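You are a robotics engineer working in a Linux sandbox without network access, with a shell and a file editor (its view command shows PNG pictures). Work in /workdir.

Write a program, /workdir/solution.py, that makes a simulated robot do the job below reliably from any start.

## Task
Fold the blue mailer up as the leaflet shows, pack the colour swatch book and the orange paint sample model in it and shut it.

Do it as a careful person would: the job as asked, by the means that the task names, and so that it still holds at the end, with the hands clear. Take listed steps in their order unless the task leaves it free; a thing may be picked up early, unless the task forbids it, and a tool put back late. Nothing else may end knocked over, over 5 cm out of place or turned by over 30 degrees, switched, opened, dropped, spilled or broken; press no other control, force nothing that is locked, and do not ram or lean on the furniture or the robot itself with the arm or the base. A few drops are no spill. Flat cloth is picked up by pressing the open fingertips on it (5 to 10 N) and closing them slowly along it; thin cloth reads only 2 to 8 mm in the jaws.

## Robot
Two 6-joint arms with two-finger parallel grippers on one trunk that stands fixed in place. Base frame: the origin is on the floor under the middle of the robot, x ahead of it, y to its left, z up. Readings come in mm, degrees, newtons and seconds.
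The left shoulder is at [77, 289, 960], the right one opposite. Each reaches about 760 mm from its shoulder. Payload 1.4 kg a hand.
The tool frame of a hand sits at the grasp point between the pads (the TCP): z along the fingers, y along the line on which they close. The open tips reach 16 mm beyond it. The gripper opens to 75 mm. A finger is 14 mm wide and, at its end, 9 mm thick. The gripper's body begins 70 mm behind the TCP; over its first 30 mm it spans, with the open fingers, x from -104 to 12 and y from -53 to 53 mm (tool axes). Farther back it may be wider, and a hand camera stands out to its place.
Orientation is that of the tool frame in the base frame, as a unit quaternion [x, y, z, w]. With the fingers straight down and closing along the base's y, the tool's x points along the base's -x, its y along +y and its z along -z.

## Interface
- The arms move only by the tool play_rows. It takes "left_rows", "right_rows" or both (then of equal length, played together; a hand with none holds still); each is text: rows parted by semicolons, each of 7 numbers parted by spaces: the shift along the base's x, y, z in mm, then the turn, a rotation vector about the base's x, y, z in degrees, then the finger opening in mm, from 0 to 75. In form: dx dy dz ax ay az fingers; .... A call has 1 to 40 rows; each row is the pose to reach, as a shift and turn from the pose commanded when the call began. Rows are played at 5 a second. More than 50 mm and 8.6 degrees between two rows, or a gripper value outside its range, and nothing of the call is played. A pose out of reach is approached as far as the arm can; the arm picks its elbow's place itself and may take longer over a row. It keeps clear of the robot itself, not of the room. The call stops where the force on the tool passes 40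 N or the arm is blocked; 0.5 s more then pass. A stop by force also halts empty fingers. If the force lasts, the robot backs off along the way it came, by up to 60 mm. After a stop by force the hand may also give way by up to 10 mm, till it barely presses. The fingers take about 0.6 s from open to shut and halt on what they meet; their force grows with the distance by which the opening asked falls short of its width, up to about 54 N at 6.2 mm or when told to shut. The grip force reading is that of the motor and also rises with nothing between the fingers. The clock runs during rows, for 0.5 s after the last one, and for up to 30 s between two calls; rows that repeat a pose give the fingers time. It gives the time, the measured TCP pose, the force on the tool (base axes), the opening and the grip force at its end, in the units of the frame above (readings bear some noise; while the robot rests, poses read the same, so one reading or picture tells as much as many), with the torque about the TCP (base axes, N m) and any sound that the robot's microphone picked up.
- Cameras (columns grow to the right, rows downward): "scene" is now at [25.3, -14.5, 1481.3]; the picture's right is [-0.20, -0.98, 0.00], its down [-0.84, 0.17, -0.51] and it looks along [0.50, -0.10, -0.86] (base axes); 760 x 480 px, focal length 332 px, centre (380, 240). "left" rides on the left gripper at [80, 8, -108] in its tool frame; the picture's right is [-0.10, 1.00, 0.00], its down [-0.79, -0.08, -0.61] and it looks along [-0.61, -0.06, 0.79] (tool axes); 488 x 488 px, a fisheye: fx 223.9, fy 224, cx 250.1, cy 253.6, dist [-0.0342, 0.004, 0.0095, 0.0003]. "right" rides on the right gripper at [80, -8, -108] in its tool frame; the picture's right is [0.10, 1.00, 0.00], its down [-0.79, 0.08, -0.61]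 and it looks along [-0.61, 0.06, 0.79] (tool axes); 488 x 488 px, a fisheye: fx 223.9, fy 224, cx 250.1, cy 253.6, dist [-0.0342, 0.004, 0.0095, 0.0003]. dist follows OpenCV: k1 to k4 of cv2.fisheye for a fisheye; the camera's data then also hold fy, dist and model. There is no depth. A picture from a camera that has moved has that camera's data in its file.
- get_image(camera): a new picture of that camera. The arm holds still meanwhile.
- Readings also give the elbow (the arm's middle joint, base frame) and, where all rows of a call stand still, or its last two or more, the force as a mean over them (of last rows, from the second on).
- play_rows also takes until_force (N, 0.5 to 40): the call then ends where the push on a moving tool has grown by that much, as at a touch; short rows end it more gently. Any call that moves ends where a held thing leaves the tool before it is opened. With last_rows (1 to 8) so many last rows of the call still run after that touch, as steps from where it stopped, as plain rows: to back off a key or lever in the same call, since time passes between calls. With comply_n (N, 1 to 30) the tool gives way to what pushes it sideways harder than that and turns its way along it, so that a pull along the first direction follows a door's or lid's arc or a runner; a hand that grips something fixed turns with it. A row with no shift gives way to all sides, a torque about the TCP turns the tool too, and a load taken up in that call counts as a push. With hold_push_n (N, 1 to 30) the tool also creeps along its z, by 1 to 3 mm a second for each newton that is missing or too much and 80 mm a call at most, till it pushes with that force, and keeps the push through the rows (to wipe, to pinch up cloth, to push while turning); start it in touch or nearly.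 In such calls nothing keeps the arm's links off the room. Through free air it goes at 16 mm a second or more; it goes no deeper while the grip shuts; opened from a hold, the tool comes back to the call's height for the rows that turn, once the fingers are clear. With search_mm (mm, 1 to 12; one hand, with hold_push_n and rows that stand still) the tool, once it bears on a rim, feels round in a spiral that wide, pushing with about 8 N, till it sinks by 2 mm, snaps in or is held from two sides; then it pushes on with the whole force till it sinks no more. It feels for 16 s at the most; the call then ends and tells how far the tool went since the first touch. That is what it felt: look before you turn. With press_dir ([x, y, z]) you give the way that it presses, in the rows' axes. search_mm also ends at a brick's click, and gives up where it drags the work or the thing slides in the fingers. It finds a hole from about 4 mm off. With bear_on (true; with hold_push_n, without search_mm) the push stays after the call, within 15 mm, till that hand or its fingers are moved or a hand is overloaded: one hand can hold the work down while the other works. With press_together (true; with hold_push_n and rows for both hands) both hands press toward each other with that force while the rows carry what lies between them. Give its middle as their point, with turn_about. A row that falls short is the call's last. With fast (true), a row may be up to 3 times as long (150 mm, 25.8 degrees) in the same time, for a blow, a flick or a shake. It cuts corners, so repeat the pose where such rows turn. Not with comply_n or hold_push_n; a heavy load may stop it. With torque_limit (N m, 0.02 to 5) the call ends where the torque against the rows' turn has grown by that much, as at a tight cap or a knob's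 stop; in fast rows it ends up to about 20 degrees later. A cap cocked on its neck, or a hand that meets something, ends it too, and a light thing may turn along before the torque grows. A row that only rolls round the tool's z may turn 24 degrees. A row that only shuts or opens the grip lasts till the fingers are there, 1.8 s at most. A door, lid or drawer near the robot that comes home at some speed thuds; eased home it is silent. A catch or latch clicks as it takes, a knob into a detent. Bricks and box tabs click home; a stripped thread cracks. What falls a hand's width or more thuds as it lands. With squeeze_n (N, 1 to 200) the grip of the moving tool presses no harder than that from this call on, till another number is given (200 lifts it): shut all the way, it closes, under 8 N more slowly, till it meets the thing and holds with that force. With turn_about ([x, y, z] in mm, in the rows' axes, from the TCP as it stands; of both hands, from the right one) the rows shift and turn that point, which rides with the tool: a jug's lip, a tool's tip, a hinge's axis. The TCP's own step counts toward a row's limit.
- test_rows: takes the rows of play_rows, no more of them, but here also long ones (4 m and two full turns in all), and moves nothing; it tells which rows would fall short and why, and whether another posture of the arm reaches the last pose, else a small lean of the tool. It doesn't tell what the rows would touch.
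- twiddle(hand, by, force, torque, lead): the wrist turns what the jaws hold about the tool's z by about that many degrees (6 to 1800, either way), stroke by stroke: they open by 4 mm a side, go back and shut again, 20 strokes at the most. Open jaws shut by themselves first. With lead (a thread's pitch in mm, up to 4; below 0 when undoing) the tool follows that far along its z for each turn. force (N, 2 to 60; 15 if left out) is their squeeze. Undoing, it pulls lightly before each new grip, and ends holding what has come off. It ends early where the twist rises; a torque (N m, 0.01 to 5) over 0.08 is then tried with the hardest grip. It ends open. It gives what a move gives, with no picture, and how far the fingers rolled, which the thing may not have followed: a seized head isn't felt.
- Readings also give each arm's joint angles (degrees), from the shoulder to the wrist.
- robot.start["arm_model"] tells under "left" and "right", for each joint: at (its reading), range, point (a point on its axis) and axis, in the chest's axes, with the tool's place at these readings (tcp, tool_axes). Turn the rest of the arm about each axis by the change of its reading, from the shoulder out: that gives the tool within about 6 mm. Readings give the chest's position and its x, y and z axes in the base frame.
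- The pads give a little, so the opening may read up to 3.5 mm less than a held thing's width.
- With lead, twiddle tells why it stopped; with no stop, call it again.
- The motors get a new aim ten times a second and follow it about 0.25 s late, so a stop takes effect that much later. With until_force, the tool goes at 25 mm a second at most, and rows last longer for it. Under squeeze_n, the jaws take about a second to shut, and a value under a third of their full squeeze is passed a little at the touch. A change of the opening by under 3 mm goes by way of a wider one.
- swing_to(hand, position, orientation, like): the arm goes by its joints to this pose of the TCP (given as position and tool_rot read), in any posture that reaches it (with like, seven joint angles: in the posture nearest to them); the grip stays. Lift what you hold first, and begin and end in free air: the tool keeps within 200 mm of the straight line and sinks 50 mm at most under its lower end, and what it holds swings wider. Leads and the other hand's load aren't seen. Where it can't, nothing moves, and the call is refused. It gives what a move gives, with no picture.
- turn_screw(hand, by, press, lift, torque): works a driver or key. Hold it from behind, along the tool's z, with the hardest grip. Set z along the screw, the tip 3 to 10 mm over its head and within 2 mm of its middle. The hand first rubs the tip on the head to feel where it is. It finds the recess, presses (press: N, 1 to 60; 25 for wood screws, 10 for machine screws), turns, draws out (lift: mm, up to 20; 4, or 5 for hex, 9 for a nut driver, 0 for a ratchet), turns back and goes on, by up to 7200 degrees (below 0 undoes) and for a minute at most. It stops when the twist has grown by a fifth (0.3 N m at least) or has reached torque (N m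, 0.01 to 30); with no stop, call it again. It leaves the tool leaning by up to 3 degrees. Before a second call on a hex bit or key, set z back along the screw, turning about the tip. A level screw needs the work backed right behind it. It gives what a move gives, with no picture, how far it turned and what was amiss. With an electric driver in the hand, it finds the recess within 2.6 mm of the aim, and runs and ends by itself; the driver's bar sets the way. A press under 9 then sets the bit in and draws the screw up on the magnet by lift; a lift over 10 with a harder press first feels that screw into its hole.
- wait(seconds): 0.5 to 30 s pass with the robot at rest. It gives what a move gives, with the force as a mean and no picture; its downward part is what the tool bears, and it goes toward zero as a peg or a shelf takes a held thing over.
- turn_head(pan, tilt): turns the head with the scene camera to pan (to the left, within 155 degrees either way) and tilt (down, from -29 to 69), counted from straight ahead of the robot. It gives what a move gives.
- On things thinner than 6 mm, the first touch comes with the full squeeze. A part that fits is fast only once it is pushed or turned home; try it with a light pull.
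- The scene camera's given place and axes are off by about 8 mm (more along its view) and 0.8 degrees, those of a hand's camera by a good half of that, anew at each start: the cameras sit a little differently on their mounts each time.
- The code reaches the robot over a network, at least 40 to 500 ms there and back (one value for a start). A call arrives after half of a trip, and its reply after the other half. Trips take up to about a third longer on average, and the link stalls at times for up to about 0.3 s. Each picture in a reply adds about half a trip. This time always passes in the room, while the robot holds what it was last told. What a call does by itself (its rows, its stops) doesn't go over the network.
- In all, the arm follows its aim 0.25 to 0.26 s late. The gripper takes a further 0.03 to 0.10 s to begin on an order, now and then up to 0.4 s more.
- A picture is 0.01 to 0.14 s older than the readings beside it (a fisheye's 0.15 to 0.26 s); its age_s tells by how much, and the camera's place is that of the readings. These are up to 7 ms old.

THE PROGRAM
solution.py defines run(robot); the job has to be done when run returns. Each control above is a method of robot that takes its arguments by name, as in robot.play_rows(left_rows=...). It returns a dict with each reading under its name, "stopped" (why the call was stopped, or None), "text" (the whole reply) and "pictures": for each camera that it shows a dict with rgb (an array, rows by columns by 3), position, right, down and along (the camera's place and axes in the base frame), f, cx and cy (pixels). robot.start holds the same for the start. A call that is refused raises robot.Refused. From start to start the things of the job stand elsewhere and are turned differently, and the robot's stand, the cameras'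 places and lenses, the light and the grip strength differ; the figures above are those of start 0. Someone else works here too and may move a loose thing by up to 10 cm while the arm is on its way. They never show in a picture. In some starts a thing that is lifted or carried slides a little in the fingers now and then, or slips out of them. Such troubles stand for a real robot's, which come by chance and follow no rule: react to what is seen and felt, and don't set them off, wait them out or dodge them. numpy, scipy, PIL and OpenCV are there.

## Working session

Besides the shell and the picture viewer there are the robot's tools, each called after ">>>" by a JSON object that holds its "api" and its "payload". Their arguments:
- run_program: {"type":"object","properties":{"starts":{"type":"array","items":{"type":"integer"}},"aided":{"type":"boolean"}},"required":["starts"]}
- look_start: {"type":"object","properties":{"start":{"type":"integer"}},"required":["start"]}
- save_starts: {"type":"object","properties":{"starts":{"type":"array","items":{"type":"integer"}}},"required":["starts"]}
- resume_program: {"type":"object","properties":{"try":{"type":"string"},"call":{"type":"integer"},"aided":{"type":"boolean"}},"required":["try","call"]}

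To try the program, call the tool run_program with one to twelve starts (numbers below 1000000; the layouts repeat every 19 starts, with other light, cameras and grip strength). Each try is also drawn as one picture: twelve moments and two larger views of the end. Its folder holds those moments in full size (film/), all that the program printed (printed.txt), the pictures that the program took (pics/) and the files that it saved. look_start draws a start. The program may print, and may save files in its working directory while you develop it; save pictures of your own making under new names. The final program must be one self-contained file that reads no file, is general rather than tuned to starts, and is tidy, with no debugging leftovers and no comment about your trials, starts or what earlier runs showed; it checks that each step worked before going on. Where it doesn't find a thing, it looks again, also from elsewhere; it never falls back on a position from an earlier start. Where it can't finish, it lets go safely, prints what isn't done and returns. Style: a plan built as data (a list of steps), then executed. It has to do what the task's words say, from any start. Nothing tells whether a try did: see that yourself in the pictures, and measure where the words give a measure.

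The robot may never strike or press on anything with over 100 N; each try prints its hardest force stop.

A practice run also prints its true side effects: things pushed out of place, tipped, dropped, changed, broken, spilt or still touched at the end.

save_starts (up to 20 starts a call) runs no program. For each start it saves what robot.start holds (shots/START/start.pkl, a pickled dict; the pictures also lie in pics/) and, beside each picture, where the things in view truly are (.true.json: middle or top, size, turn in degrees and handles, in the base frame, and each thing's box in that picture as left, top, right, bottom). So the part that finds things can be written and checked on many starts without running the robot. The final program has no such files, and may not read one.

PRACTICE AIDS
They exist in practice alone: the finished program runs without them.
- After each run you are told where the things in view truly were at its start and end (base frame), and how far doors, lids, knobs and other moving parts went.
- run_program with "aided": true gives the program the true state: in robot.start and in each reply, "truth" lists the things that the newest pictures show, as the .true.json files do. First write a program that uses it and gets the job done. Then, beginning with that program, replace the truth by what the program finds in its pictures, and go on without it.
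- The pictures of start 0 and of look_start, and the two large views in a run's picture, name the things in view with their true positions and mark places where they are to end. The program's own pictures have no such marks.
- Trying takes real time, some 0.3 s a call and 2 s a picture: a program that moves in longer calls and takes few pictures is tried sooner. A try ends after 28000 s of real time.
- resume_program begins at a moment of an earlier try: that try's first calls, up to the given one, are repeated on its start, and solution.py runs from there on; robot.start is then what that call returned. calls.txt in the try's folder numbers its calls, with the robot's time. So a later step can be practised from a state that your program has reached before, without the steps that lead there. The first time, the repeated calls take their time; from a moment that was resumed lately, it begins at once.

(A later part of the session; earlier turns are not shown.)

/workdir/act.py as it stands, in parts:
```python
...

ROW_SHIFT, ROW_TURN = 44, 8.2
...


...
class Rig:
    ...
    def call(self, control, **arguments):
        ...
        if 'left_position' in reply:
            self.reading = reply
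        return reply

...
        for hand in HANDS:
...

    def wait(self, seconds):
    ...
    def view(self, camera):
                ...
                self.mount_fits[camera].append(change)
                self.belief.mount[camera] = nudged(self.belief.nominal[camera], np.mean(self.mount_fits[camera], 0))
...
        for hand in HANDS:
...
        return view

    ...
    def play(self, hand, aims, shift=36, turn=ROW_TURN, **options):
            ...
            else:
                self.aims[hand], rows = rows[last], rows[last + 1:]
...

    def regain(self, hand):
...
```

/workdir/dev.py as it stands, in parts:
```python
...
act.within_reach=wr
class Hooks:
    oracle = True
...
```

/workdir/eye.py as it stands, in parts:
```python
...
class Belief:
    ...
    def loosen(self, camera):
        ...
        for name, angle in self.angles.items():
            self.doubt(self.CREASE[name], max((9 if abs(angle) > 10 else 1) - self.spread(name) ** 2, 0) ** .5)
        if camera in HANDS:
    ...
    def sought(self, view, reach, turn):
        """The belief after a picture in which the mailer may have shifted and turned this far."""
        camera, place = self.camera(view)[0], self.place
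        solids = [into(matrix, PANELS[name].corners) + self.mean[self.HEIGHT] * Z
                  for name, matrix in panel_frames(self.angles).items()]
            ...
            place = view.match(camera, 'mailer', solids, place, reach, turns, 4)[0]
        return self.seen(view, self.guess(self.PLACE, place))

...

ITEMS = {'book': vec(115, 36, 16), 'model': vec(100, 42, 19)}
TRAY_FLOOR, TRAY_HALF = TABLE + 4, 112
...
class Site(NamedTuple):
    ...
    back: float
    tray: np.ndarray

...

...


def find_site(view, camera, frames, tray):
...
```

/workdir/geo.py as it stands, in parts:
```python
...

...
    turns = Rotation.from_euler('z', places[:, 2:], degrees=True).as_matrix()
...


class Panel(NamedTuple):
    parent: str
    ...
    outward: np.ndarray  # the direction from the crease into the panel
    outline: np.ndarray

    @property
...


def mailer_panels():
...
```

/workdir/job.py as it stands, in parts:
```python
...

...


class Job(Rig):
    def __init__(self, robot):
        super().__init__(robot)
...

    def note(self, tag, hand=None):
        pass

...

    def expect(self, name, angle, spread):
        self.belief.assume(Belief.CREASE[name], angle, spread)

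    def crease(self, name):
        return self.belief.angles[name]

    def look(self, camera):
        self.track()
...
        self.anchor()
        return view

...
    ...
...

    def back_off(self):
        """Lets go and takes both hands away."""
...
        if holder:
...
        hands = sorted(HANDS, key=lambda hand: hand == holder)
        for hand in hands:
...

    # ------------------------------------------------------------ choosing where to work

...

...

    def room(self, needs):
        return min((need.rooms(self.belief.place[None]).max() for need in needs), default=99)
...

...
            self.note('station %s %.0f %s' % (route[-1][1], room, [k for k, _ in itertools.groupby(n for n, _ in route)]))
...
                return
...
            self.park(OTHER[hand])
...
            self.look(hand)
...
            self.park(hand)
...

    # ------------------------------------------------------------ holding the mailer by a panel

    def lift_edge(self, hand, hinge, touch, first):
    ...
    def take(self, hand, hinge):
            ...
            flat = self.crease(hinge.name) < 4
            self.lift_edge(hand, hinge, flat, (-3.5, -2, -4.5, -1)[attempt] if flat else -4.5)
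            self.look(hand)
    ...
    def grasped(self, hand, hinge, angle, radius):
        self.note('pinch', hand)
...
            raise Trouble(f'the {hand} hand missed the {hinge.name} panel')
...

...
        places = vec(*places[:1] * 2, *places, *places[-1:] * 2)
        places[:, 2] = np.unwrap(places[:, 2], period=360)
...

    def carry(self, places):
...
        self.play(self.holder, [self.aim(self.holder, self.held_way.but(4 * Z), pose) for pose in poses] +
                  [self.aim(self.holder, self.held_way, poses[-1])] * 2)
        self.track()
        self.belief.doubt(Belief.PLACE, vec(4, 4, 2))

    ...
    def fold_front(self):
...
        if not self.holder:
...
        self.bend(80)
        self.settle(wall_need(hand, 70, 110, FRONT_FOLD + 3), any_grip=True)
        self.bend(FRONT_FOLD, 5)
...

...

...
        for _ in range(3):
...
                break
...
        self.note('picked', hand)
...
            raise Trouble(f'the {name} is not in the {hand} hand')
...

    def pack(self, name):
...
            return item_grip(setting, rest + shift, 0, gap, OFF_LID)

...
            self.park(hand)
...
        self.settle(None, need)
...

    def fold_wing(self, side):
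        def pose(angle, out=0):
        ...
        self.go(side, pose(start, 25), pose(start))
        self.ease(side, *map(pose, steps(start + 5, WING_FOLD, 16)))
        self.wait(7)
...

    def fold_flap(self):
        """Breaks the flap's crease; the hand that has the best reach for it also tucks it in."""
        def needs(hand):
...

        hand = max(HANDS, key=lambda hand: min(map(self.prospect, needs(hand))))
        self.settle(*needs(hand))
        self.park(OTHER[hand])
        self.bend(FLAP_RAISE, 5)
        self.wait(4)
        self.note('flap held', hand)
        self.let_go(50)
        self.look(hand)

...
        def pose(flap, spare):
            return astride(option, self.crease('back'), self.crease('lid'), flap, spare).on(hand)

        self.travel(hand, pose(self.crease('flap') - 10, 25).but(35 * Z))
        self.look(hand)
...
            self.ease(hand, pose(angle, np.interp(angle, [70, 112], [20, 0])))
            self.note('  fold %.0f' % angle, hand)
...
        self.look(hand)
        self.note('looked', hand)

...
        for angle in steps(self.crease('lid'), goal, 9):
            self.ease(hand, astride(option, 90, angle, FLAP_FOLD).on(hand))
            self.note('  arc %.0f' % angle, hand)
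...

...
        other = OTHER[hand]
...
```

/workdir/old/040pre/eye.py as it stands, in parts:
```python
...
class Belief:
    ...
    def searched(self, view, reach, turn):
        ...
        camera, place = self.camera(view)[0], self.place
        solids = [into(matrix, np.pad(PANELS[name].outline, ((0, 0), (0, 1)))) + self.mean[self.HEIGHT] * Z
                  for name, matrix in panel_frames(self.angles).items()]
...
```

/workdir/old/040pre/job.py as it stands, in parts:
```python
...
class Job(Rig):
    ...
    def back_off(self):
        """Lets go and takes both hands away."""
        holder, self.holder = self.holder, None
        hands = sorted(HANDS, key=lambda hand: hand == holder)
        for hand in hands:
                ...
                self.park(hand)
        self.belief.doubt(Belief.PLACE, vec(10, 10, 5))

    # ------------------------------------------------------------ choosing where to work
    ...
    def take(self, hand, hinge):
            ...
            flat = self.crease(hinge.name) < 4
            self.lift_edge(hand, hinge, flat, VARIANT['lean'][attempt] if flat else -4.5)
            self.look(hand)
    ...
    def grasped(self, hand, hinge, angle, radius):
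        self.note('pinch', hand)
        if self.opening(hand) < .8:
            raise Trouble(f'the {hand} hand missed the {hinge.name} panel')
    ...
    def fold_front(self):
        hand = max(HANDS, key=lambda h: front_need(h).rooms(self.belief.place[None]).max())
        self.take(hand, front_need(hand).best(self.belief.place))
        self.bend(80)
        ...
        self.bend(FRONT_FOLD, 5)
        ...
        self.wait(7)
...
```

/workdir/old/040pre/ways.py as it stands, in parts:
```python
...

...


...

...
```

```bash
cd /workdir && export OMP_NUM_THREADS=1 OPENBLAS_NUM_THREADS=1 && python3 - <<'E'
def sub(f,*pairs):
    s=open(f).read()
    for a,b in pairs:
        assert s.count(a)==1,(f,s.count(a),a[:60]); s=s.replace(a,b)
    open(f,'w').write(s)
def cut(f,a,b,new):
    s=open(f).read(); i=s.index(a); j=s.index(b,i) if b else len(s); open(f,'w').write(s[:i]+new+s[j:])
sub('eye.py',
('''        wide, camera, place = copy.deepcopy(self), self.camera(view)[0], self.place
''','''        camera, place = self.camera(view)[0], self.place
'''),
('''        wide.doubt(self.PLACE, vec(reach, reach, turn))
''',''),('return wide.seen(','return self.seen('),
('''    tray: np.ndarray

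''','''    tray: np.ndarray

    def crowding(self, angles, places):
        """For each place of the mailer, how far it reaches beyond that room."""
        outlines = {name: into(matrix, PANELS[name].corners) for name, matrix in panel_frames(angles).items()}
        points = np.concatenate(list(outlines.values()))
        whole, base, low = (at_places(places, part) for part in (points, outlines['base'], points[points[:, 2] < 30]))
        return np.maximum([whole[..., 0].max(1) + 8 - self.back, STAND_FRONT + 10 - whole[..., 0].min(1),
                           self.front + 5 - base[..., 0].min(1),
                           TRAY_HALF - abs(low[..., :2] - self.tray).max(2).min(1)], 0).sum(0)

    def support(self, places, way):
        """For each place of the mailer, the room that the table's edge leaves to a fingertip that stands on it."""
        return (at_places(places, way.at[None])[:, 0, 0] - self.front - 6) / 2

'''),
("np.pad(PANELS[name].outline, ((0, 0), (0, 1)))","PANELS[name].corners"))
sub('geo.py',
('''    outline: np.ndarray

''','''    outline: np.ndarray

    @property
    def corners(self):
        return np.pad(self.outline, ((0, 0), (0, 1)))

'''),
('''class Panel(NamedTuple):''','''def at_places(places, points):
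    """For each place of the mailer, these points of its frame in the base frame."""
    turns = Rotation.from_euler('z', places[:, 2:], degrees=True).as_matrix()
    return points @ turns.transpose(0, 2, 1) + np.c_[places[:, :2], np.full(len(places), TABLE)][:, None]


class Panel(NamedTuple):'''))
sub('act.py',
('''np.mean(self.mount_fits[camera], 0))
''','''np.mean(self.mount_fits[camera], 0))
        parts = [into(self.true_frame(hand), load) for hand, load in self.loads.items()]
        for hand in HANDS:
            arm = arm_parts(hand, self.joints(hand) + self.belief.offsets(hand), self.read(hand).gap)
            parts += arm[:3] if hand == camera else arm
        view.hide(self.belief.camera(view)[0], parts)
'''),
('''            self.reading = reply
        return reply
''','''            self.reading = reply
        return reply

    def check_grips(self):
        for hand in HANDS:
            if (hand == self.holder or hand in self.loads) and self.opening(hand) < EMPTY:
                raise Trouble(f'the {hand} hand has lost what it held')
'''),
('''ROW_SHIFT, ROW_TURN = 44, 8.2
''','''ROW_SHIFT, ROW_TURN = 44, 8.2
EMPTY = .9  # shut fingers that read less than this hold nothing
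'''),
('''                self.aims[hand], rows = rows[last], rows[last + 1:]
''','''                self.aims[hand], rows = rows[last], rows[last + 1:]
            self.check_grips()
'''))
sub('ways.py',
("146, 155\nFLAP","146, 148\nFLAP"),
("np.clip(back + lid - 100, -8, 24)","np.clip(back + lid - 124, -8, 30)"),
("212 + VARIANT['r']","250"),
('''    turns = Rotation.from_euler('z', places[:, 2:], degrees=True).as_matrix()[:, None]
    tips = (turns @ vec(*[way.tip for way in ways])[..., None])[..., 0]
    tips += np.c_[places[:, :2], np.full(len(places), TABLE)][:, None]
''','''    turns = Rotation.from_euler('z', places[:, 2:], degrees=True).as_matrix()[:, None]
    tips = at_places(places, vec(*[way.tip for way in ways]))
'''),
('''def plan_move(''','''class Press(NamedTuple):
    """Open fingertips on the flat blank, by which a hand can slide it."""
    hand: str
    way: Way

    @property
    def entry(self):
        return self.way.but(60 * Z)


PRESSES = [Press(hand, Way(vec(0, y, CARD / 2), leaning(closing, 0), 60))
           for hand in HANDS for y in (0, 150) for closing in (0, 90, 180, 270)]


def plan_move('''),
('''def front_need(hand):
    return Need(hand, lambda hinge: handle_ways(hinge) + [hinge.grip(90, 40)], hinges('front', hand, 55, (-30, -15, 0, 15, 30)))
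''','''def front_need(hand, site):
    return Need(hand, lambda hinge: handle_ways(hinge) + [hinge.grip(90, 40)], hinges('front', hand, 55, (-30, -15, 0, 15, 30)),
                lambda hinge, places: site.support(places, hinge.way(hinge.width + 8, 0, 0, 0)))
'''),
('VARIANT = {}\n\n\n',''),
('''                [hinge.grip(55, FLAP_GRIP).but(back=55), hinge.at({'back': 88, 'lid': VARIANT['soft']}).grip(FLAP_RAISE - VARIANT['soft'], FLAP_GRIP)],
                flap_hinges(hand))''','''                [hinge.grip(55, FLAP_GRIP).but(back=55)], flap_hinges(hand))'''),
('''def backstop_need(hand):''','''def backstop_need(hand, site):'''),
('''                list(itertools.product((265, 245, 225), (0, 180))))''',
 '''                [(265, 0), (265, 180), (245, 180), (225, 180), (285, 0)],
                lambda option, places: site.support(places, backstop(option)))'''),
('''def item_grip(''','''def overlook(hand, middle):
    """The pose, in the base frame, from which a hand's camera sees the table round a point."""
    reach = middle[:2] - arm_root(hand)[:2]
    heading = np.arctan2(reach[1], reach[0]) / RAD
    at = arm_root(hand)[:2] + unit(reach) * np.clip(np.linalg.norm(reach) - 40, 300, 450)
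    return Way(vec(*at, TABLE + 130), leaning(heading + 180, 15, heading + 90), 75)


def item_grip('''))
cut('job.py',"ITEMS = {","    def back_off",'''SEEN = .55  # a picture agrees with the belief if this share of the edges lies where it should


class Job(Rig):
    def __init__(self, robot):
        super().__init__(robot)
        self.hinge = self.radius = self.angle = self.rise = self.site = None
        self.packed = set()

    def note(self, tag, hand=None):
        pass

    # ------------------------------------------------------------ looking

    def expect(self, name, angle, spread):
        self.belief.assume(Belief.CREASE[name], angle, spread)

    def crease(self, name):
        return self.belief.angles[name]

    def look(self, camera):
        self.track()
        self.belief.loosen(camera)
        view = self.view(camera)
        belief = self.belief.seen(view)
        if belief.share < SEEN + .1:
            self.belief.doubt(Belief.PLACE, vec(8, 8, 3))
            belief = max(belief, self.belief.sought(view, 48, 12), key=lambda trial: trial.merit)
        if belief.share < SEEN:
            raise Trouble(f'the {camera} camera does not find the mailer where it should be')
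        self.belief = belief
        self.anchor()
        return view

    def views(self, middle):
        """Pictures of the table round a point, taken from one place after another."""
        for pan in (5, -15, 20):
            self.call('turn_head', pan=pan, tilt=60)
            yield self.view('scene')
        for hand in set(HANDS) - {self.holder}:
            self.travel(hand, overlook(hand, middle), np.eye(4))
            self.belief.loosen(hand)
            view = self.view(hand)
            self.park(hand)
            yield view

    def find_mailer(self, reach=150, turn=60):
        """Searches for the mailer, and for more and more of its creases, until a picture agrees."""
        self.belief.doubt(Belief.PLACE, vec(reach, reach, turn) / 2)
        for view in self.views(self.belief.place):
            belief = self.belief.sought(view, reach, turn)
            if belief.share > SEEN + .2:
                self.belief = belief
                return view
            reach, turn = 330, 180
            self.belief.doubt([Belief.CREASE[name] for name in CREASES if self.crease(name) > 10], 12)
        raise Trouble('the mailer is not to be found')

    def find_item(self, name, middle):
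        """The place of the book or the model: near this middle if it is there, else anywhere on the table."""
        for view in self.views(middle):
            camera = self.belief.camera(view)[0]
            for window in [middle] + [vec(self.site.front + 200, y) for y in (-250, 0, 250)]:
                place, score = match_item(view, camera, name, window, 160)
                if score > .45 and self.site.front < place[0] < self.site.back + 40:
                    return place
        raise Trouble(f'the {name} is not to be found')

    def survey(self):
        """Finds the mailer and the room round it, and learns how each arm's readings are off."""
        self.belief.mean[Belief.PLACE] = 430, 130, 0
        for hand in HANDS:
            self.park(hand)
        view = self.find_mailer(330, 180)
        camera = self.belief.camera(view)[0]
        tray = match_item(view, camera, 'model', vec(450, -100), 300)[0][:2]
        self.site = find_site(view, camera, self.belief.frames(), tray)
        tray = (self.find_item('model', tray) + self.find_item('book', tray))[:2] / 2
        self.site = find_site(view, camera, self.belief.frames(), tray)
        for hand in (RIGHT, LEFT):
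            self.travel(hand, overlook(hand, self.belief.place), np.eye(4))
            self.look(hand)
            self.park(hand)

    def shows(self, wanted):
        """Whether these creases are seen to stand within their ranges."""
        if any(self.spread(name) > 4 for name in wanted):
            for hand in set(HANDS) - {self.holder}:
                self.park(hand)
        self.look('scene')
        return all(low <= self.crease(name) <= high for name, (low, high) in wanted.items())

'''.replace('self.spread(','self.belief.spread('))
sub('job.py',
('''        holder, self.holder = self.holder, None
''','''        holder, self.holder, self.loads = self.holder, None, {}
        if holder:
            self.belief.doubt([Belief.CREASE[name] for name in carried_by(self.hinge.name)[-2:]], 15)
'''),
('''        self.belief.doubt(Belief.PLACE, vec(10, 10, 5))
''',''),
('''    def room(self, needs):''','''    def crowding(self, places):
        return self.site.crowding(self.belief.angles, places)

    def room(self, needs):'''),
('''    # ------------------------------------------------------------ holding the mailer by a panel
''','''    def shove(self, need):
        """Slides the flat blank to where this need is met."""
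        for _ in range(6):
            route, room = plan_move(self.belief.place, PRESSES, None, None, [need], self.crowding, False)
            self.note('station %s %.0f %s' % (route[-1][1], room, [k for k, _ in itertools.groupby(n for n, _ in route)]))
            if len(route) == 1 or self.room([need]) > 3:
                return
            hand, way = PRESSES[route[1][0]]
            places = [place for _, place in itertools.takewhile(lambda stop: stop[0] is not None, route[1:])]
            self.park(OTHER[hand])
            self.travel(hand, way.but(60 * Z))
            self.look(hand)
            self.go(hand, way.but(22 * Z))
            self.ease(hand, way.but(12 * Z), way.but(4 * Z))
            self.go(hand, *[way.but(press=SHOVE)] * 2, steady=True, shift=8)
            poses, before = self.poses_along(places, self.belief.place), self.true_frame(hand)
            self.play(hand, [self.aim(hand, way.but(press=SHOVE), pose) for pose in poses + poses[-1:] * 3], shift=14, turn=5)
            moved = self.true_frame(hand) @ np.linalg.inv(before) @ self.belief.pose
            self.belief.mean[Belief.PLACE] = *moved[:2, 3], np.arctan2(moved[1, 0], moved[0, 0]) / RAD
            self.note('shoved', hand)
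            self.go(hand, way.but(press=SHOVE), way.but(5 * Z), way.but(60 * Z))
            self.park(hand)
            self.find_mailer()
            self.note('found')

    # ------------------------------------------------------------ holding the mailer by a panel
'''),
("VARIANT['lean'][attempt]","(-3.5, -2, -4.5, -1)[attempt]"),
("if self.opening(hand) < .8:","if self.opening(hand) < EMPTY:"),
('''    def carry(self, places):
        places = vec(*places[:1] * 2, *places, *places[-1:] * 2)
        places[:, 2] = np.unwrap(places[:, 2], period=360)
        places = (places[:-2] + places[1:-1] + places[2:]) / 3 - places[0] + self.held_place()
        poses = [place_frame(place, self.belief.mean[Belief.HEIGHT]) for place in places]
''','''    def poses_along(self, places, start):
        """The mailer's frames along a route, smoothed and begun at this place."""
        places = vec(*places[:1] * 2, *places, *places[-1:] * 2)
        places[:, 2] = np.unwrap(places[:, 2], period=360)
        places = (places[:-2] + places[1:-1] + places[2:]) / 3 - places[0] + start
        return [place_frame(place, self.belief.mean[Belief.HEIGHT]) for place in places]

    def carry(self, places):
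        poses = self.poses_along(places, self.held_place())
'''),
('''        hand = max(HANDS, key=lambda h: front_need(h).rooms(self.belief.place[None]).max())
        self.take(hand, front_need(hand).best(self.belief.place))
        self.bend(80)
        self.settle(wall_need(hand, 70''','''        needs = [front_need(hand, self.site) for hand in HANDS]
        if not self.holder:
            if max(self.room([need]) for need in needs) < 3:
                self.shove(max(needs, key=self.prospect))
            need = max(needs, key=lambda need: self.room([need]))
            self.take(need.hand, need.best(self.belief.place))
        hand = self.holder
        self.bend(80)
        self.settle(wall_need(hand, 70'''),
("VARIANT['wing']","WING_FOLD"))
sub('ways.py',("HOLD, LID_HOLD = 13, 11  # the forces with which the holding hand keeps the mailer on the table","HOLD, LID_HOLD, SHOVE = 13, 11, 9  # the forces with which a hand keeps the mailer on the table, or slides it"))
cut('job.py',"    def pack(","    def fold_wing",'''    def pick(self, hand, option, name, place):
        """Takes the book or the model from where it lies, with the fingertips next to its foot."""
        def pose(up, gap=0, press=0):
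            return self.local(item_grip(option, vec(*place[:2], TRAY_FLOOR + up), place[2], gap)).but(press=press)

        length, width, height = ITEMS[name]
        for _ in range(3):
            self.travel(hand, pose(75, width + 28))
            self.belief.loosen(hand)
            view = self.view(hand)
            found, score = match_item(view, self.belief.camera(view)[0], name, place, 130)
            if score < .33:
                raise Trouble(f'the {hand} camera does not find the {name}')
            move = vec(*(found - place)[:2], wrap(2 * (found - place)[2]) / 2)
            place = place + move
            self.note('item %.2f %s' % (score, np.round(move)))
            if abs(move).max() < 22:
                break
        self.go(hand, pose(37, width + 28))
        self.ease(hand, pose(29, width + 28), pose(8, width + 28))
        self.go(hand, *[pose(0, width + 28, 2)] * 2, steady=True, shift=8)
        self.note('down', hand)
        self.go(hand, *[pose(1)] * 6, steady=True, squeeze_n=30)
        self.go(hand, pose(45), pose(95), shift=20)
        self.note('picked', hand)
        if abs(self.opening(hand) - width) > 8:
            raise Trouble(f'the {name} is not in the {hand} hand')
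        thing = lattice([(-length / 2, length / 2), (-width / 2, width / 2), (-2, height)], 15)
        self.loads[hand] = thing @ spin(Z * place[2]).T @ self.true_frame(hand)[:3, :3]

    def pack(self, name):
        """Lays the book in the middle of the mailer, or the model on the book."""
        def pose(shift, gap=0):
            return item_grip(setting, rest + shift, 0, gap, OFF_LID)

        for hand in set(HANDS) - {self.holder}:
            self.park(hand)
        place, gap = self.find_item(name, self.site.tray), ITEMS[name][1] + 9
        rest = vec(0, -4, CARD / 2 + 3 + (ITEMS['book'][2] if name == 'model' else 0))
        need = max((pack_need(hand, vec(*place[:2], TRAY_FLOOR + 8), place[2], rest) for hand in HANDS), key=self.prospect)
        self.settle(None, need)
        hand, (taking, setting) = need.hand, need.best(self.belief.place)
        self.park(OTHER[hand])
        self.look('scene')
        self.pick(hand, taking, name, place)
        self.travel(hand, pose(vec(0, -35, 88)))
        self.look(hand)
        self.go(hand, pose(vec(0, -8, 81)))
        self.ease(hand, pose(vec(0, -3, 73)), pose(30 * Z), pose(2 * Z))
        self.note('SET', hand)
        del self.loads[hand]
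        self.go(hand, *[pose(up * Z, gap) for up in (2, 2, 2, 73)], pose(vec(0, -35, 98), gap), steady=True, squeeze_n=200)
        self.park(hand)

    def holds(self, name):
        """Whether the book or the model is seen to lie in the mailer."""
        return any(share_in_mailer(view, self.belief.camera(view)[0], self.belief.pose, name) > .3
                   for view in self.views(self.belief.place))

''')
cut('job.py',"    def fold_flap(",None,'''    def fold_flap(self):
        """Breaks the flap's crease; the hand that has the best reach for it also tucks it in."""
        def needs(hand):
            return flap_need(hand), tuck_need(hand), backstop_need(OTHER[hand], self.site)

        hand = max(HANDS, key=lambda hand: min(map(self.prospect, needs(hand))))
        self.settle(*needs(hand))
        self.park(OTHER[hand])
        self.bend(FLAP_RAISE, 5)
        self.wait(4)
        self.note('flap held', hand)
        self.let_go(50)
        self.look(hand)

    def pinch_ridge(self, hand, option):
        """Folds the flap toward the lid, between the fingertips."""
        def pose(flap, spare):
            return astride(option, self.crease('back'), self.crease('lid'), flap, spare).on(hand)

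        self.travel(hand, pose(self.crease('flap') - 10, 25).but(35 * Z))
        self.look(hand)
        self.go(hand, pose(self.crease('flap') - 12, 25).but(12 * Z))
        for angle in steps(self.crease('flap') - 12, FLAP_FOLD, 14):
            self.ease(hand, pose(angle, np.interp(angle, [70, 112], [20, 0])))
            self.note('  fold %.0f' % angle, hand)
        self.expect('flap', FLAP_FOLD - 5, 5.5)
        self.belief.doubt(Belief.CREASE['lid'], 4)
        self.look(hand)
        self.note('looked', hand)

    def lower_lid(self, hand, option, goal):
        for angle in steps(self.crease('lid'), goal, 9):
            self.ease(hand, astride(option, 90, angle, FLAP_FOLD).on(hand))
            self.note('  arc %.0f' % angle, hand)
        self.expect('lid', goal - 4, 5.5)
        self.expect('flap', FLAP_FOLD + 5, 5.5)
        self.belief.doubt(Belief.PLACE, vec(5, 5, 2))

    def break_lid(self, hand, option):
        """Breaks the lid's crease, while the other hand keeps the mailer from sliding."""
        other = OTHER[hand]
        stand = backstop(backstop_need(other, self.site).best(self.belief.place)).on(other)
        self.park(hand)
        self.travel(other, stand.but(vec(0, -35, 45)))
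        self.look(other)
        self.go(other, stand.but(vec(0, -20, 22)))
        self.ease(other, stand.but(vec(0, -12, 10)), stand.but(vec(0, -5, 5)), stand.but(vec(0, 1, 4)))
        self.go(other, *[stand.but(Y, press=8)] * 2, steady=True)
        self.note('backstop', other)
        self.belief.doubt(Belief.PLACE, vec(3, 3, 1))
        self.pinch_ridge(hand, option)
        self.lower_lid(hand, option, 36)
        self.wait(2)
        self.note('backstop', other)
        self.go(other, stand.but(3 * Z), stand.but(vec(0, -45, 8)), stand.but(-80 * Y, back=60))
        self.park(other)
        self.look(hand)
        self.note('looked', hand)

    def tuck(self, hand, option):
        """Lowers the lid by its pinched ridge, so that the flap passes inside the front wall."""
        if self.crease('lid') < 25:
            self.break_lid(hand, option)
        else:
            self.park(OTHER[hand])
            self.pinch_ridge(hand, option)
        for extra in (2, 8, 14):
            self.lower_lid(hand, option, LID_TUCKED + extra)
            self.look(hand)
            self.note('looked', hand)
            if self.crease('lid') > LID_TUCKED - 6:
                break
        self.go(hand, shutting(option, LID_TUCKED + 6, 0, self.aims[hand].gap).on(hand), steady=True, shift=8, turn=4)
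        self.note('  turned', hand)
        self.go(hand, shutting(option, LID_TUCKED + 8).on(hand), steady=True, shift=6)
        self.note('  opened', hand)

    def shut(self):
        """Tucks the flap in, unless it is in, and presses the lid down."""
        def pose(angle, press=0):
            return shutting(option, angle, press).on(hand)

        hand = max(HANDS, key=lambda hand: self.room([tuck_need(hand)]))
        option = tuck_need(hand).best(self.belief.place)
        if self.crease('lid') < LID_TUCKED - 4:
            self.tuck(hand, option)
        else:
            self.travel(hand, pose(self.crease('lid') - 10).but(25 * Z))
            self.look(hand)
            self.go(hand, pose(self.crease('lid') - 10))
        for angle in steps(LID_TUCKED + 8, 90, 9):
            self.ease(hand, pose(angle))
            self.note('  down %.0f' % angle, hand)
        self.go(hand, *[pose(91, 8)] * 2)
        self.wait(20)
        self.note('shut', hand)
        self.go(hand, pose(91), pose(80), pose(55), pose(55).but(40 * Z), shift=14)
        self.expect('lid', 80, 15)
        self.expect('flap', 80, 10)
        self.park(hand)
        self.wait(10)
''')
E
grep -n "packed\|self.done" job.py
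```

```text
12:        self.packed = set()
```

```bash
cd /workdir && export OMP_NUM_THREADS=1 OPENBLAS_NUM_THREADS=1 && cat > ed.py <<'E'
def sub(f,*pairs):
    s=open(f).read()
    for a,b in pairs:
        assert s.count(a)==1,(f,s.count(a),a[:60]); s=s.replace(a,b)
    open(f,'w').write(s)
def cut(f,a,b,new):
    s=open(f).read(); i=s.index(a); j=s.index(b,i) if b else len(s); open(f,'w').write(s[:i]+new+s[j:])
E
python3 - <<'E'
from ed import *
sub('job.py',("        self.packed = set()\n",""),
("self.travel(hand, overlook(hand, middle), np.eye(4))\n            self.belief.loosen","self.travel(hand, overlook(hand, middle, self.belief.frames()), np.eye(4))\n            self.belief.loosen"),
("overlook(hand, self.belief.place)","overlook(hand, self.belief.place, self.belief.frames())"),
('''    def shows(self, wanted):
        """Whether these creases are seen to stand within their ranges."""
        if any(self.belief.spread(name) > 4 for name in wanted):''','''    def shows(self, creases, spare):
        """Whether these creases are seen to be folded far enough, with this much to spare."""
        if any(self.belief.spread(name) > 4 for name in creases):'''),
("all(low <= self.crease(name) <= high for name, (low, high) in wanted.items())","all(self.crease(name) >= least + spare for name, least in creases.items())"),
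('''    def holds(self, name):
        """Whether the book or the model is seen to lie in the mailer."""
        return any(share_in_mailer(view, self.belief.camera(view)[0], self.belief.pose, name) > .3
                   for view in self.views(self.belief.place))
''','''    def holds(self, name):
        """Whether the book or the model is seen to lie in the mailer."""
        self.look('scene')
        return any(share_in_mailer(view, self.belief.camera(view)[0], self.belief.pose, name) > .3
                   for view in self.views(self.belief.place))
'''))
sub('ways.py',("def overlook(hand, middle):","def overlook(hand, middle, frames):"),
('''from which a hand's camera sees the table round a point."""
''','''from which a hand's camera sees the table round a point."""
    top = max(into(matrix, PANELS[name].corners)[:, 2].max() for name, matrix in frames.items())
'''),("vec(*at, TABLE + 130)","vec(*at, max(TABLE + 130, top + 25))"))
E
cat > plan.py <<'E'
from job import *

# ---------------------------------------------------------------- the plan


class Step(NamedTuple):
    name: str
    action: object
    arguments: tuple = ()
    creases: dict = {}  # the least angles at which the step has to leave them
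    spare: float = 0    # it is done over once if they stand less than this beyond those
    packs: str = ''

    def worked(self, job, first):
        return job.holds(self.packs) if self.packs else job.shows(self.creases, self.spare * first)


def side_steps(side):
    return [Step(f'{side} back ear', Job.fold_ear, (side, 'back'), {f'{side} back ear': 58}, 14),
            Step(f'{side} front ear', Job.fold_ear, (side, 'front'), {f'{side} front ear': 58}, 14),
            Step(f'{side} outer wall', Job.raise_side, (side,), {f'{side} outer': 27}),
            Step(f'{side} inner wall', Job.roll_side, (side,), {f'{side} outer': 78, f'{side} inner': 75})]


PLAN = [Step('survey', Job.survey),
        Step('front wall', Job.fold_front, (), {'front': 55}, 8),
        Step('back wall', Job.fold_back, (), {'back': 38}),
        Step('back wall upright', Job.set_back, (), {'back': 62}, 8),
        *side_steps(LEFT),
        *side_steps(RIGHT),
        Step('swatch book', Job.pack, ('book',), packs='book'),
        Step('paint sample', Job.pack, ('model',), packs='model'),
        Step('right wing', Job.fold_wing, (RIGHT,), {'right wing': 64}, 10),
        Step('left wing', Job.fold_wing, (LEFT,), {'left wing': 64}, 10),
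        Step('flap', Job.fold_flap, (), {'flap': 34}),
        Step('lid', Job.shut, (), {'lid': 81})]
ATTEMPTS = 5


def carry_out(job, step):
    """Does a step until it is seen to have worked; after trouble it lets go and finds the mailer anew."""
    troubled = False
    for attempt in range(ATTEMPTS):
        try:
            if troubled and job.site:
                job.recover(step.creases)
                if (step.creases or step.packs) and step.worked(job, True):
                    return True
            troubled = False
            step.action(job, *step.arguments)
            if step.worked(job, attempt == 0):
                return True
        except Trouble as trouble:
            print(f'{step.name}: {trouble}')
            troubled = True
    return False


def run(robot):
    job = Job(robot)
    for number, step in enumerate(PLAN):
        if not carry_out(job, step):
            print('Not done:', ', '.join(left.name for left in PLAN[number:]))
            break
    else:
        print('The mailer is folded, packed and shut.')
    job.back_off()
E
python3 - <<'E'
from ed import *
sub('job.py',('''    # ------------------------------------------------------------ choosing where''','''    def recover(self, creases):
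        """Gets clear of the mailer and finds it again, with these creases in doubt."""
        self.back_off()
        self.belief.doubt([Belief.CREASE[name] for name in creases], 25)
        self.find_mailer()

    # ------------------------------------------------------------ choosing where'''))
cut('dev.py','class Hooks:',None,'''import job as job_, plan
NAMES = {'book': 'colour swatch book', 'model': 'orange paint sample model'}
class Hooks:
    def __init__(s, robot):
        s.dry = getattr(robot, 'dry', False) is True; s.truth = {}; s.log = []; s.n = 0; s.looks = []
        s.heed(robot.start); s.marks = {}; s.resumed = None
        if not s.dry and robot.start['t'] > 5:
            best = []
            for f in sorted(glob.glob(f'/workdir/runs/*_start{start_number()}/marks2.pkl')):
                best += [(abs(m['reading']['t'] - robot.start['t']) + sum(abs(np.array(m['reading'][h + '_position']) - robot.start[h + '_position']).sum() for h in HANDS), f, m) for m in pickle.load(open(f, 'rb')).values()]
            e, f, m = min(best, key=lambda b: b[0]); print('resumed', f, m['step'], m['n'], 'off', round(e, 1))
            s.__dict__.update({k: v for k, v in m.items() if k != 'truth'}); s.robot, s.reading, s.resumed = robot, robot.start, m['step']
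            s.truth = {**m['truth'], **s.truth}; return
        super().__init__(robot)
        if s.dry:
            s.tell(); _, tr, lf, ed = LAY[start_number() % 19]; s.site = Site(ed, lf[0] - 8, vec(*tr))
            job_.match_item = lambda v, c, name, *a: (s.find_item(name), 1); job_.find_site = lambda *a: s.site
    def tight(s, score):
        if score < -3: NUDGED['tight ' + [t.name+':%d'%t.lineno for t in traceback.extract_stack() if t.filename.endswith('job.py')][-1]] = round(score)
    def command(s, hand, way, pose=None): return super().command(hand, way._replace(press=0) if s.dry else way, pose)
    def heed(s, r):
        for t in r.get('truth') or []: s.truth[t['name'].replace('blue mailer ', '')] = t
    def call(s, control, **k):
        r = super().call(control, **k); s.n += 1; s.heed(r)
        s.log.append((control, k, {a: b for a, b in r.items() if a != 'pictures'}))
        if control == 'get_image' and not s.dry: s.last_pic = r['pictures'][k['camera']]
        for l in r.get('text', '').split('\\n'):
            if re.search('click|sound|heard|thud|crack|microph', l): print(s.n, 'SOUND', l[:100])
        if r.get('stopped') and 'left the tool' not in r['stopped']: print(s.n, 'STOP', r['stopped'][:75])
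        return r
    def true_state(s):
        m = s.truth['blue mailer']; return vec(*m['centre'][:2], m['yaw']), {k: s.truth[v]['now'] for k, v in TRUE.items() if v in s.truth}
    def tell(s):
        p, a = s.true_state(); b = s.belief; b.assume(Belief.PLACE, p, vec(.4, .4, .35)); b.assume(Belief.HEIGHT, 741.25, .1)
        for k, v in a.items(): b.assume(Belief.CREASE[k], v, .6)
    def view(s, camera):
        if s.dry: s.n += 1; s.robot.r['t'] += 2; return type('V', (), dict(name='scene', given=np.eye(4)))
        v = super().view(camera); b = s.belief
        s.looks.append(dict(n=s.n, cam=camera, pic=s.last_pic, mean=b.mean.copy(), cov=b.cov.copy(), mount=dict(b.mount), nominal=b.nominal, truth=dict(s.truth), reading={k: x for k, x in s.reading.items() if k not in ('pictures', 'truth', 'text')}))
        return v
    def posted(s, camera, old):
        b = s.belief; s.looks[-1].update(post=b.mean.copy(), share=b.share); jump = s.where(camera).at - old if camera in HANDS else vec(0)
        off = {k: (b.angles[k], v) for k, v in s.true_state()[1].items() if abs(b.angles[k] - v) > 9 and b.spread(k) < 4 and not ('ear' in k and s.crease(k.split()[0] + ' outer') > 80)} if 'blue mailer' in s.truth else {}
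        if b.share < .66 or abs(jump).max() > 10 or off: print(s.n, 'look', camera, '%.2f' % b.share, f'[{ints(jump)}]', *[f'{SHORT[k]}~{x:.0f}/{v:.0f}' for k, (x, v) in off.items()])
    def look(s, camera):
        s.track()
        if s.dry: return s.view(camera)
        old = s.where(camera).at if camera in HANDS else 0; v = super().look(camera); s.posted(camera, old); return v
    def find_mailer(s, *a):
        if s.dry: return s.view('scene')
        v = super().find_mailer(*a); s.posted('scene', 0); return v
    def find_item(s, name, *a):
        if s.dry: t = s.truth[NAMES[name]]; return vec(*t['centre'][:2], t['yaw'])
        p = super().find_item(name, *a); t = s.truth.get(NAMES[name])
        if t and abs(p[:2] - t['centre'][:2]).max() > 20: print(s.n, 'item off', name, ints(p[:2] - t['centre'][:2]))
        return p
    def shows(s, *a): return s.dry or super().shows(*a)
    def holds(s, *a): return s.dry or super().holds(*a)
    def recover(s, creases):
        s.note('BEFORE'); s.view('scene'); super().recover(creases); s.note('AFTER')
    said = {}
    def note(s, tag, hand=None):
        if s.dry: return print(' ', tag) if tag.startswith('station') and os.environ.get('V') else None
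        if tag.startswith('station'): return
        out = f'{s.n} {tag}'; p, a = s.true_state() if 'blue mailer' in s.truth else (s.belief.place, s.belief.angles)
        if hand:
            f = s.belief.pose[:3, :3].T @ s.reading.get(hand + '_mean force', s.reading[hand + '_force'])
            out += f' {hand[0]}[{ints(s.where(hand).at)}] F[{ints(f)}] op{s.opening(hand):.0f}'
        if 'blue mailer' in s.truth:
            d = s.belief.pose[:2, :2].T @ (p[:2] - s.belief.place[:2]); m = s.truth['blue mailer']
            out += f' err[{ints(d)} y{wrap(p[2] - s.belief.place[2]):.0f}]' + (f' z{m["centre"][2] - 741:.0f} t{m["tilt"]}' if m['tilt'] or m['centre'][2] > 743 else '')
        ch = {k: v for k, v in a.items() if abs(v - s.said.get(k, 0)) > 2.5 or tag.isupper() and abs(v) > 2.5}; s.said = {**s.said, **ch}
        out += ' | ' + ' '.join(f'{SHORT[k]}={v:.0f}' for k, v in ch.items())
        if tag in ('END', 'SET', '== swatch book', '== paint sample') and s.truth:
            for n in NAMES.values():
                t = s.truth[n]; out += f' {n[:3]}[{ints(out_of(place_frame(p), vec(*t["centre"])))} y{wrap(t["yaw"] - p[2]):.0f} t{t.get("tilt")}]'
        if tag in ('== survey', 'found', 'AFTER'): out += f' at {ints(p)} site {ints([s.site.front, s.site.back, *s.site.tray])}'
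        print(out)
    def mark(s, step):
        if s.dry: return
        s.wait(.5); m = copy.deepcopy({k: v for k, v in s.__dict__.items() if k not in ('robot', 'log', 'looks', 'marks', 'last_pic', 'resumed', 'reading')})
        s.marks[s.n] = dict(m, step=step, reading={k: v for k, v in s.reading.items() if k not in ('pictures', 'truth', 'text')})
    def save(s):
        pickle.dump(s.marks, open('marks2.pkl', 'wb')); print('marks', ' '.join(f'{m["step"]}:{n}' for n, m in s.marks.items()).replace('left ', 'l').replace('right ', 'r'))
        pickle.dump(s.log, open('log.pkl', 'wb')); pickle.dump(s.looks, open('looks.pkl', 'wb'))
def start_number(): return int(os.environ.get('ST') or re.findall(r'start(\\d+)', os.getcwd())[-1])
def whole(j, last=None):
    names = [p.name for p in plan.PLAN]
    for step in plan.PLAN[names.index(j.resumed or 'survey'):names.index(last or 'lid') + 1]:
        j.mark(step.name)
        def action(job, *a):
            try: step.action(job, *a)
            except Trouble as e:
                print('TROUBLE', [f'{t.name}:{t.lineno}' for t in traceback.extract_tb(e.__traceback__)[1:4]])
                if job.dry: raise RuntimeError(e)
                raise
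            job.note('-- ' + step.name)
        ok = plan.carry_out(j, step._replace(action=action)); j.note('== ' + step.name)
        if not ok: print('GAVE UP', step.name); break
    j.mark('end'); j.back_off(); j.wait(30); j.view('scene'); j.note('END')
def main(robot, last=None, cls=Job):
    j = type('Dev', (Hooks, cls), {})(robot); NUDGED.clear()
    if j.dry: whole(j, last); return print('  nudged', NUDGED) if NUDGED else None
    with open('log.txt', 'w', buffering=1) as o, contextlib.redirect_stdout(o):
        try: whole(j, last)
        except BaseException as e:
            print('FAILED', repr(e)[:200], [f'{t.name}:{t.lineno}' for t in traceback.extract_tb(e.__traceback__)[1:]])
            try: j.note('END'); j.view('scene')
            except BaseException: pass
        finally:
            print('t', j.reading['t'], NUDGED); j.save()
            if not os.environ.get('SEE'): robot.turn_head(pan=150, tilt=-25)
''')
E
cat > solution.py <<'E'
import sys; sys.path.insert(0,'/workdir')
from dev import *
def run(robot): main(robot,os.environ.get('LAST'))
E
LAST='back wall' V=1 timeout 550 python3 dry.py 2 3 11 13 14 15 16 2>&1 | cut -c1-220
```

```text
  station [355. 130. 230.] 16 [np.int32(0), None, np.int32(2)]
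  station [355.  129.9 230. ] 16 [np.int32(0)]
2 dry 70 calls 211 s
  station [400. 295. 240.] 18 [np.int32(0), None, np.int32(2)]
  station [400.  295.1 240. ] 18 [np.int32(0)]
3 dry 70 calls 214 s
  station [430. 145. 240.] 28 [np.int32(0), None, np.int32(2)]
  station [430.  145.  240.1] 28 [np.int32(0)]
11 dry 71 calls 214 s
  station [385.  204.9 240. ] 19 [np.int32(0), None, np.int32(2)]
  station [385.  204.8 239.9] 19 [np.int32(0)]
13 dry 70 calls 211 s
  station [430.  235.  240.1] 19 [np.int32(0), None, np.int32(2)]
  station [430.  235.  240.1] 19 [np.int32(0)]
  nudged {'settle:175 pinch:269': 4}
14 dry 70 calls 211 s
  station [340.  339.9 230. ] 10 [np.int32(0), None, np.int32(6), None, np.int32(2)]
  station [340.  339.8 230. ] 10 [np.int32(0), None, np.int32(2)]
  station [340.  339.8 230. ] 10 [np.int32(0)]
15 dry 80 calls 243 s
  station [400. 130. 250.] 18 [np.int32(0), None, np.int32(2)]
  station [400. 130. 250.] 18 [np.int32(0)]
16 dry 71 calls 222 s
```

```bash
cd /workdir && export OMP_NUM_THREADS=1 OPENBLAS_NUM_THREADS=1 && python3 - <<'E'
from ed import *
sub('dev.py',("        if s.dry: return s.view('scene')\n","        if s.dry: s.tell() if a else 0; return s.view('scene')\n"),
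("print(' ', tag)","print(' ', re.sub(r'np.int32\\((\\d+)\\)', r'\\1', tag))"))
E
cat > g4.py <<'E'
from dev import *
for s,(p,tr,lf,ed) in LAY.items():
    site=Site(ed,lf[0]-8,vec(*tr)); P=vec(*p)[None]
    print(s,p,ed,*[f'{h[0]}: '+ints(front_need(h,site).rooms(P).max(0))+' ('+ints(front_need(h,site)._replace(limit=None).rooms(P).max(0))+')' for h in HANDS],'crowd',ints(site.crowding({},P)))
E
python3 g4.py; LAST='back wall' V=1 timeout 550 python3 dry.py 2 3 11 13 14 15 16 2>&1 | cut -c1-220
```

```text
0 (473, 72, -33) 238 l: 14 (14) r: -158 (-158) crowd 0
1 (414, 288, 150) 212 l: 2 (2) r: -946 (-946) crowd 0
2 (333, 200, -67) 209 l: -19 (-19) r: -51 (-51) crowd 0
3 (411, 312, -73) 234 l: -7 (-7) r: -258 (-258) crowd 11
4 (452, 178, -66) 292 l: 6 (6) r: -194 (-194) crowd 2
5 (428, 197, -106) 234 l: 1 (1) r: -14 (-14) crowd 16
6 (481, 114, -77) 330 l: 3 (3) r: -119 (-119) crowd 31
7 (377, 293, -120) 228 l: 1 (1) r: -95 (-95) crowd 0
8 (421, 258, -178) 202 l: 39 (39) r: -647 (-647) crowd 0
9 (462, 254, -53) 234 l: 9 (9) r: -378 (-378) crowd 14
10 (439, 159, -115) 244 l: 1 (1) r: -12 (-12) crowd 21
11 (512, 85, 43) 273 l: -392 (-392) r: -146 (-146) crowd 15
12 (490, 245, -73) 340 l: 2 (2) r: -289 (-289) crowd 13
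13 (310, 294, -123) 190 l: -16 (-16) r: -138 (-138) crowd 9
14 (427, 276, -70) 292 l: -1 (-1) r: -250 (-250) crowd 0
15 (366, 271, -47) 177 l: -16 (-16) r: -294 (-294) crowd 37
16 (379, 108, -80) 292 l: -24 (-17) r: -14 (-11) crowd 2
17 (429, 126, 138) 190 l: -1 (-1) r: -619 (-619) crowd 0
18 (461, 132, -63) 324 l: -1 (6) r: -178 (-178) crowd 3
  station [423. 215. -17.] 16 [None, 6, None]
  station [423. 215. -17.] 16 [None]
  station [363. 215. 233.] 16 [0, None, 2]
  station [362.9 215.  232.9] 16 [0]
2 dry 78 calls 230 s
  station [411. 312. -23.] 16 [None, 5, None]
  station [411. 312. -23.] 16 [None]
  station [411. 312.  17.] 18 [0]
  station [396.1 312.  237. ] 21 [0, None, 2]
  station [396.2 312.  236.9] 21 [0]
3 dry 79 calls 233 s
  station [512.  85. 343.] 20 [None, 4, None]
  station [512.  85. -17.] 20 [None]
  station [452.  145.  243.1] 16 [0, None, 2]
  station [452.2 145.  243.2] 16 [0]
11 dry 79 calls 238 s
  station [385. 294. 217.] 19 [None, 7, None]
  station [ 385.  294. -143.] 19 [None]
  station [385. 294. 177.] 18 [0]
  station [385. 294. 227.] 23 [0, None, np.int64(2)]
13 dry 78 calls 222 s
  station [457. 276. -30.] 17 [None, 2, None]
  station [457. 276. -30.] 17 [None]
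  station [457. 276.   0.] 28 [0]
  station [411.9 276.  240. ] 18 [0, None, 2]
  station [411.9 276.  240. ] 18 [0]
14 dry 79 calls 232 s
  station [381. 271. -17.] 12 [None, 6, None]
  station [381. 271. -17.] 12 [None]
  station [381. 271.  33.] 16 [0]
  station [351.1 331.1 222.9] 11 [0, None, 2]
  station [351.  331.1 222.8] 11 [0]
15 dry 80 calls 237 s
  station [454. 138. -30.] 16 [None, 2, None]
  station [454. 138. -30.] 16 [None]
  station [454. 138. -20.] 22 [0]
  station [393.9 138.  250. ] 16 [0, None, np.int64(2)]
16 dry 79 calls 243 s
```

```bash
cd /workdir && export OMP_NUM_THREADS=1 OPENBLAS_NUM_THREADS=1 && time timeout 550 python3 dry.py 0 2 11 15 17 2>&1 | cut -c1-250
```

```text
  nudged {'tuck:625 break_lid:617': 12}
0 dry 379 calls 943 s
  nudged {'tuck:625 break_lid:617': 5}
2 dry 383 calls 949 s
  nudged {'tuck:625 break_lid:617': 5}
11 dry 382 calls 946 s
15 dry 405 calls 1006 s
TROUBLE ['shut:648', 'tuck:625', 'break_lid:617']
FAILED RuntimeError(Trouble("a pose is out of the right arm's reach")) ['main:122', 'whole:117', 'carry_out:50', 'action:114']
17 dry 372 calls 866 s
real	1m19.471s
user	1m15.033s
sys	0m4.414s
```

```bash
cd /workdir && export OMP_NUM_THREADS=1 OPENBLAS_NUM_THREADS=1 && python3 - <<'E'
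from ed import *
sub('job.py',("stand.but(vec(0, -45, 8)), stand.but(-80 * Y, back=60))","stand.but(vec(0, -35, 8)), stand.but(BACKSTOP_OFF))"),
("self.travel(other, stand.but(vec(0, -35, 45)))","self.travel(other, stand.but(BACKSTOP_OFF))"))
sub('ways.py',("for shift in (0, vec(0, -35, 45))]","for shift in (0, BACKSTOP_OFF)]"),("OFF_LID = 6","BACKSTOP_OFF = vec(0, -50, 40)\nOFF_LID = 6"))
E
timeout 550 python3 dry.py 0 17 2>&1 | cut -c1-250; cat > sim0.py <<'E'
"""survey code on the start shots, with a fake robot that returns the start pictures"""
import sys,pickle,numpy as np
from dev import *
class R:
    class Refused(Exception): pass
    def __init__(s,k): s.start=pickle.load(open(f'shots/{k}/start.pkl','rb'))
    def get_image(s,camera): return {'pictures':{camera:s.start['pictures'][camera]}}
    def __getattr__(s,n): return lambda **k:s.start
for k in (2,7,11,1):
    j=Job(R(k)); j.park=lambda h:0; j.travel=lambda *a:0
    try: j.survey()
    except Trouble as e: print(k,e)
    print(k,j.site,j.belief.place,[ints(j.belief.offsets(h)) for h in HANDS]); print(j.shows({'front':-5},0), j.holds('book') if k==2 else '')
E
timeout 200 python3 sim0.py
```

```text
0 dry 379 calls 946 s
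17 dry 386 calls 956 s
2 Site(front=np.float64(206.0), back=np.float64(626.0), tray=array([ 446., -202.])) [329.7 199.2 -67.7] ['0 0 -0 1 0 2', '0 1 -0 4 -1 5']
True False
7 Site(front=np.float64(234.0), back=np.float64(634.0), tray=array([ 527.2, -141. ])) [ 375.3  286.4 -121.1] ['-0 -0 0 -0 0 2', '-0 0 0 3 1 -0']
True 
11 Site(front=np.float64(274.0), back=np.float64(722.0), tray=array([ 424.2, -192. ])) [507.7  87.5  41.8] ['0 -1 0 -0 0 -3', '-1 -0 0 0 -2 2']
True 
1 Site(front=np.float64(202.0), back=np.float64(630.0), tray=array([ 327.8, -108.5])) [406.9 289.7 151.4] ['0 1 -0 2 -0 2', '-0 0 -0 1 1 1']
True 
```

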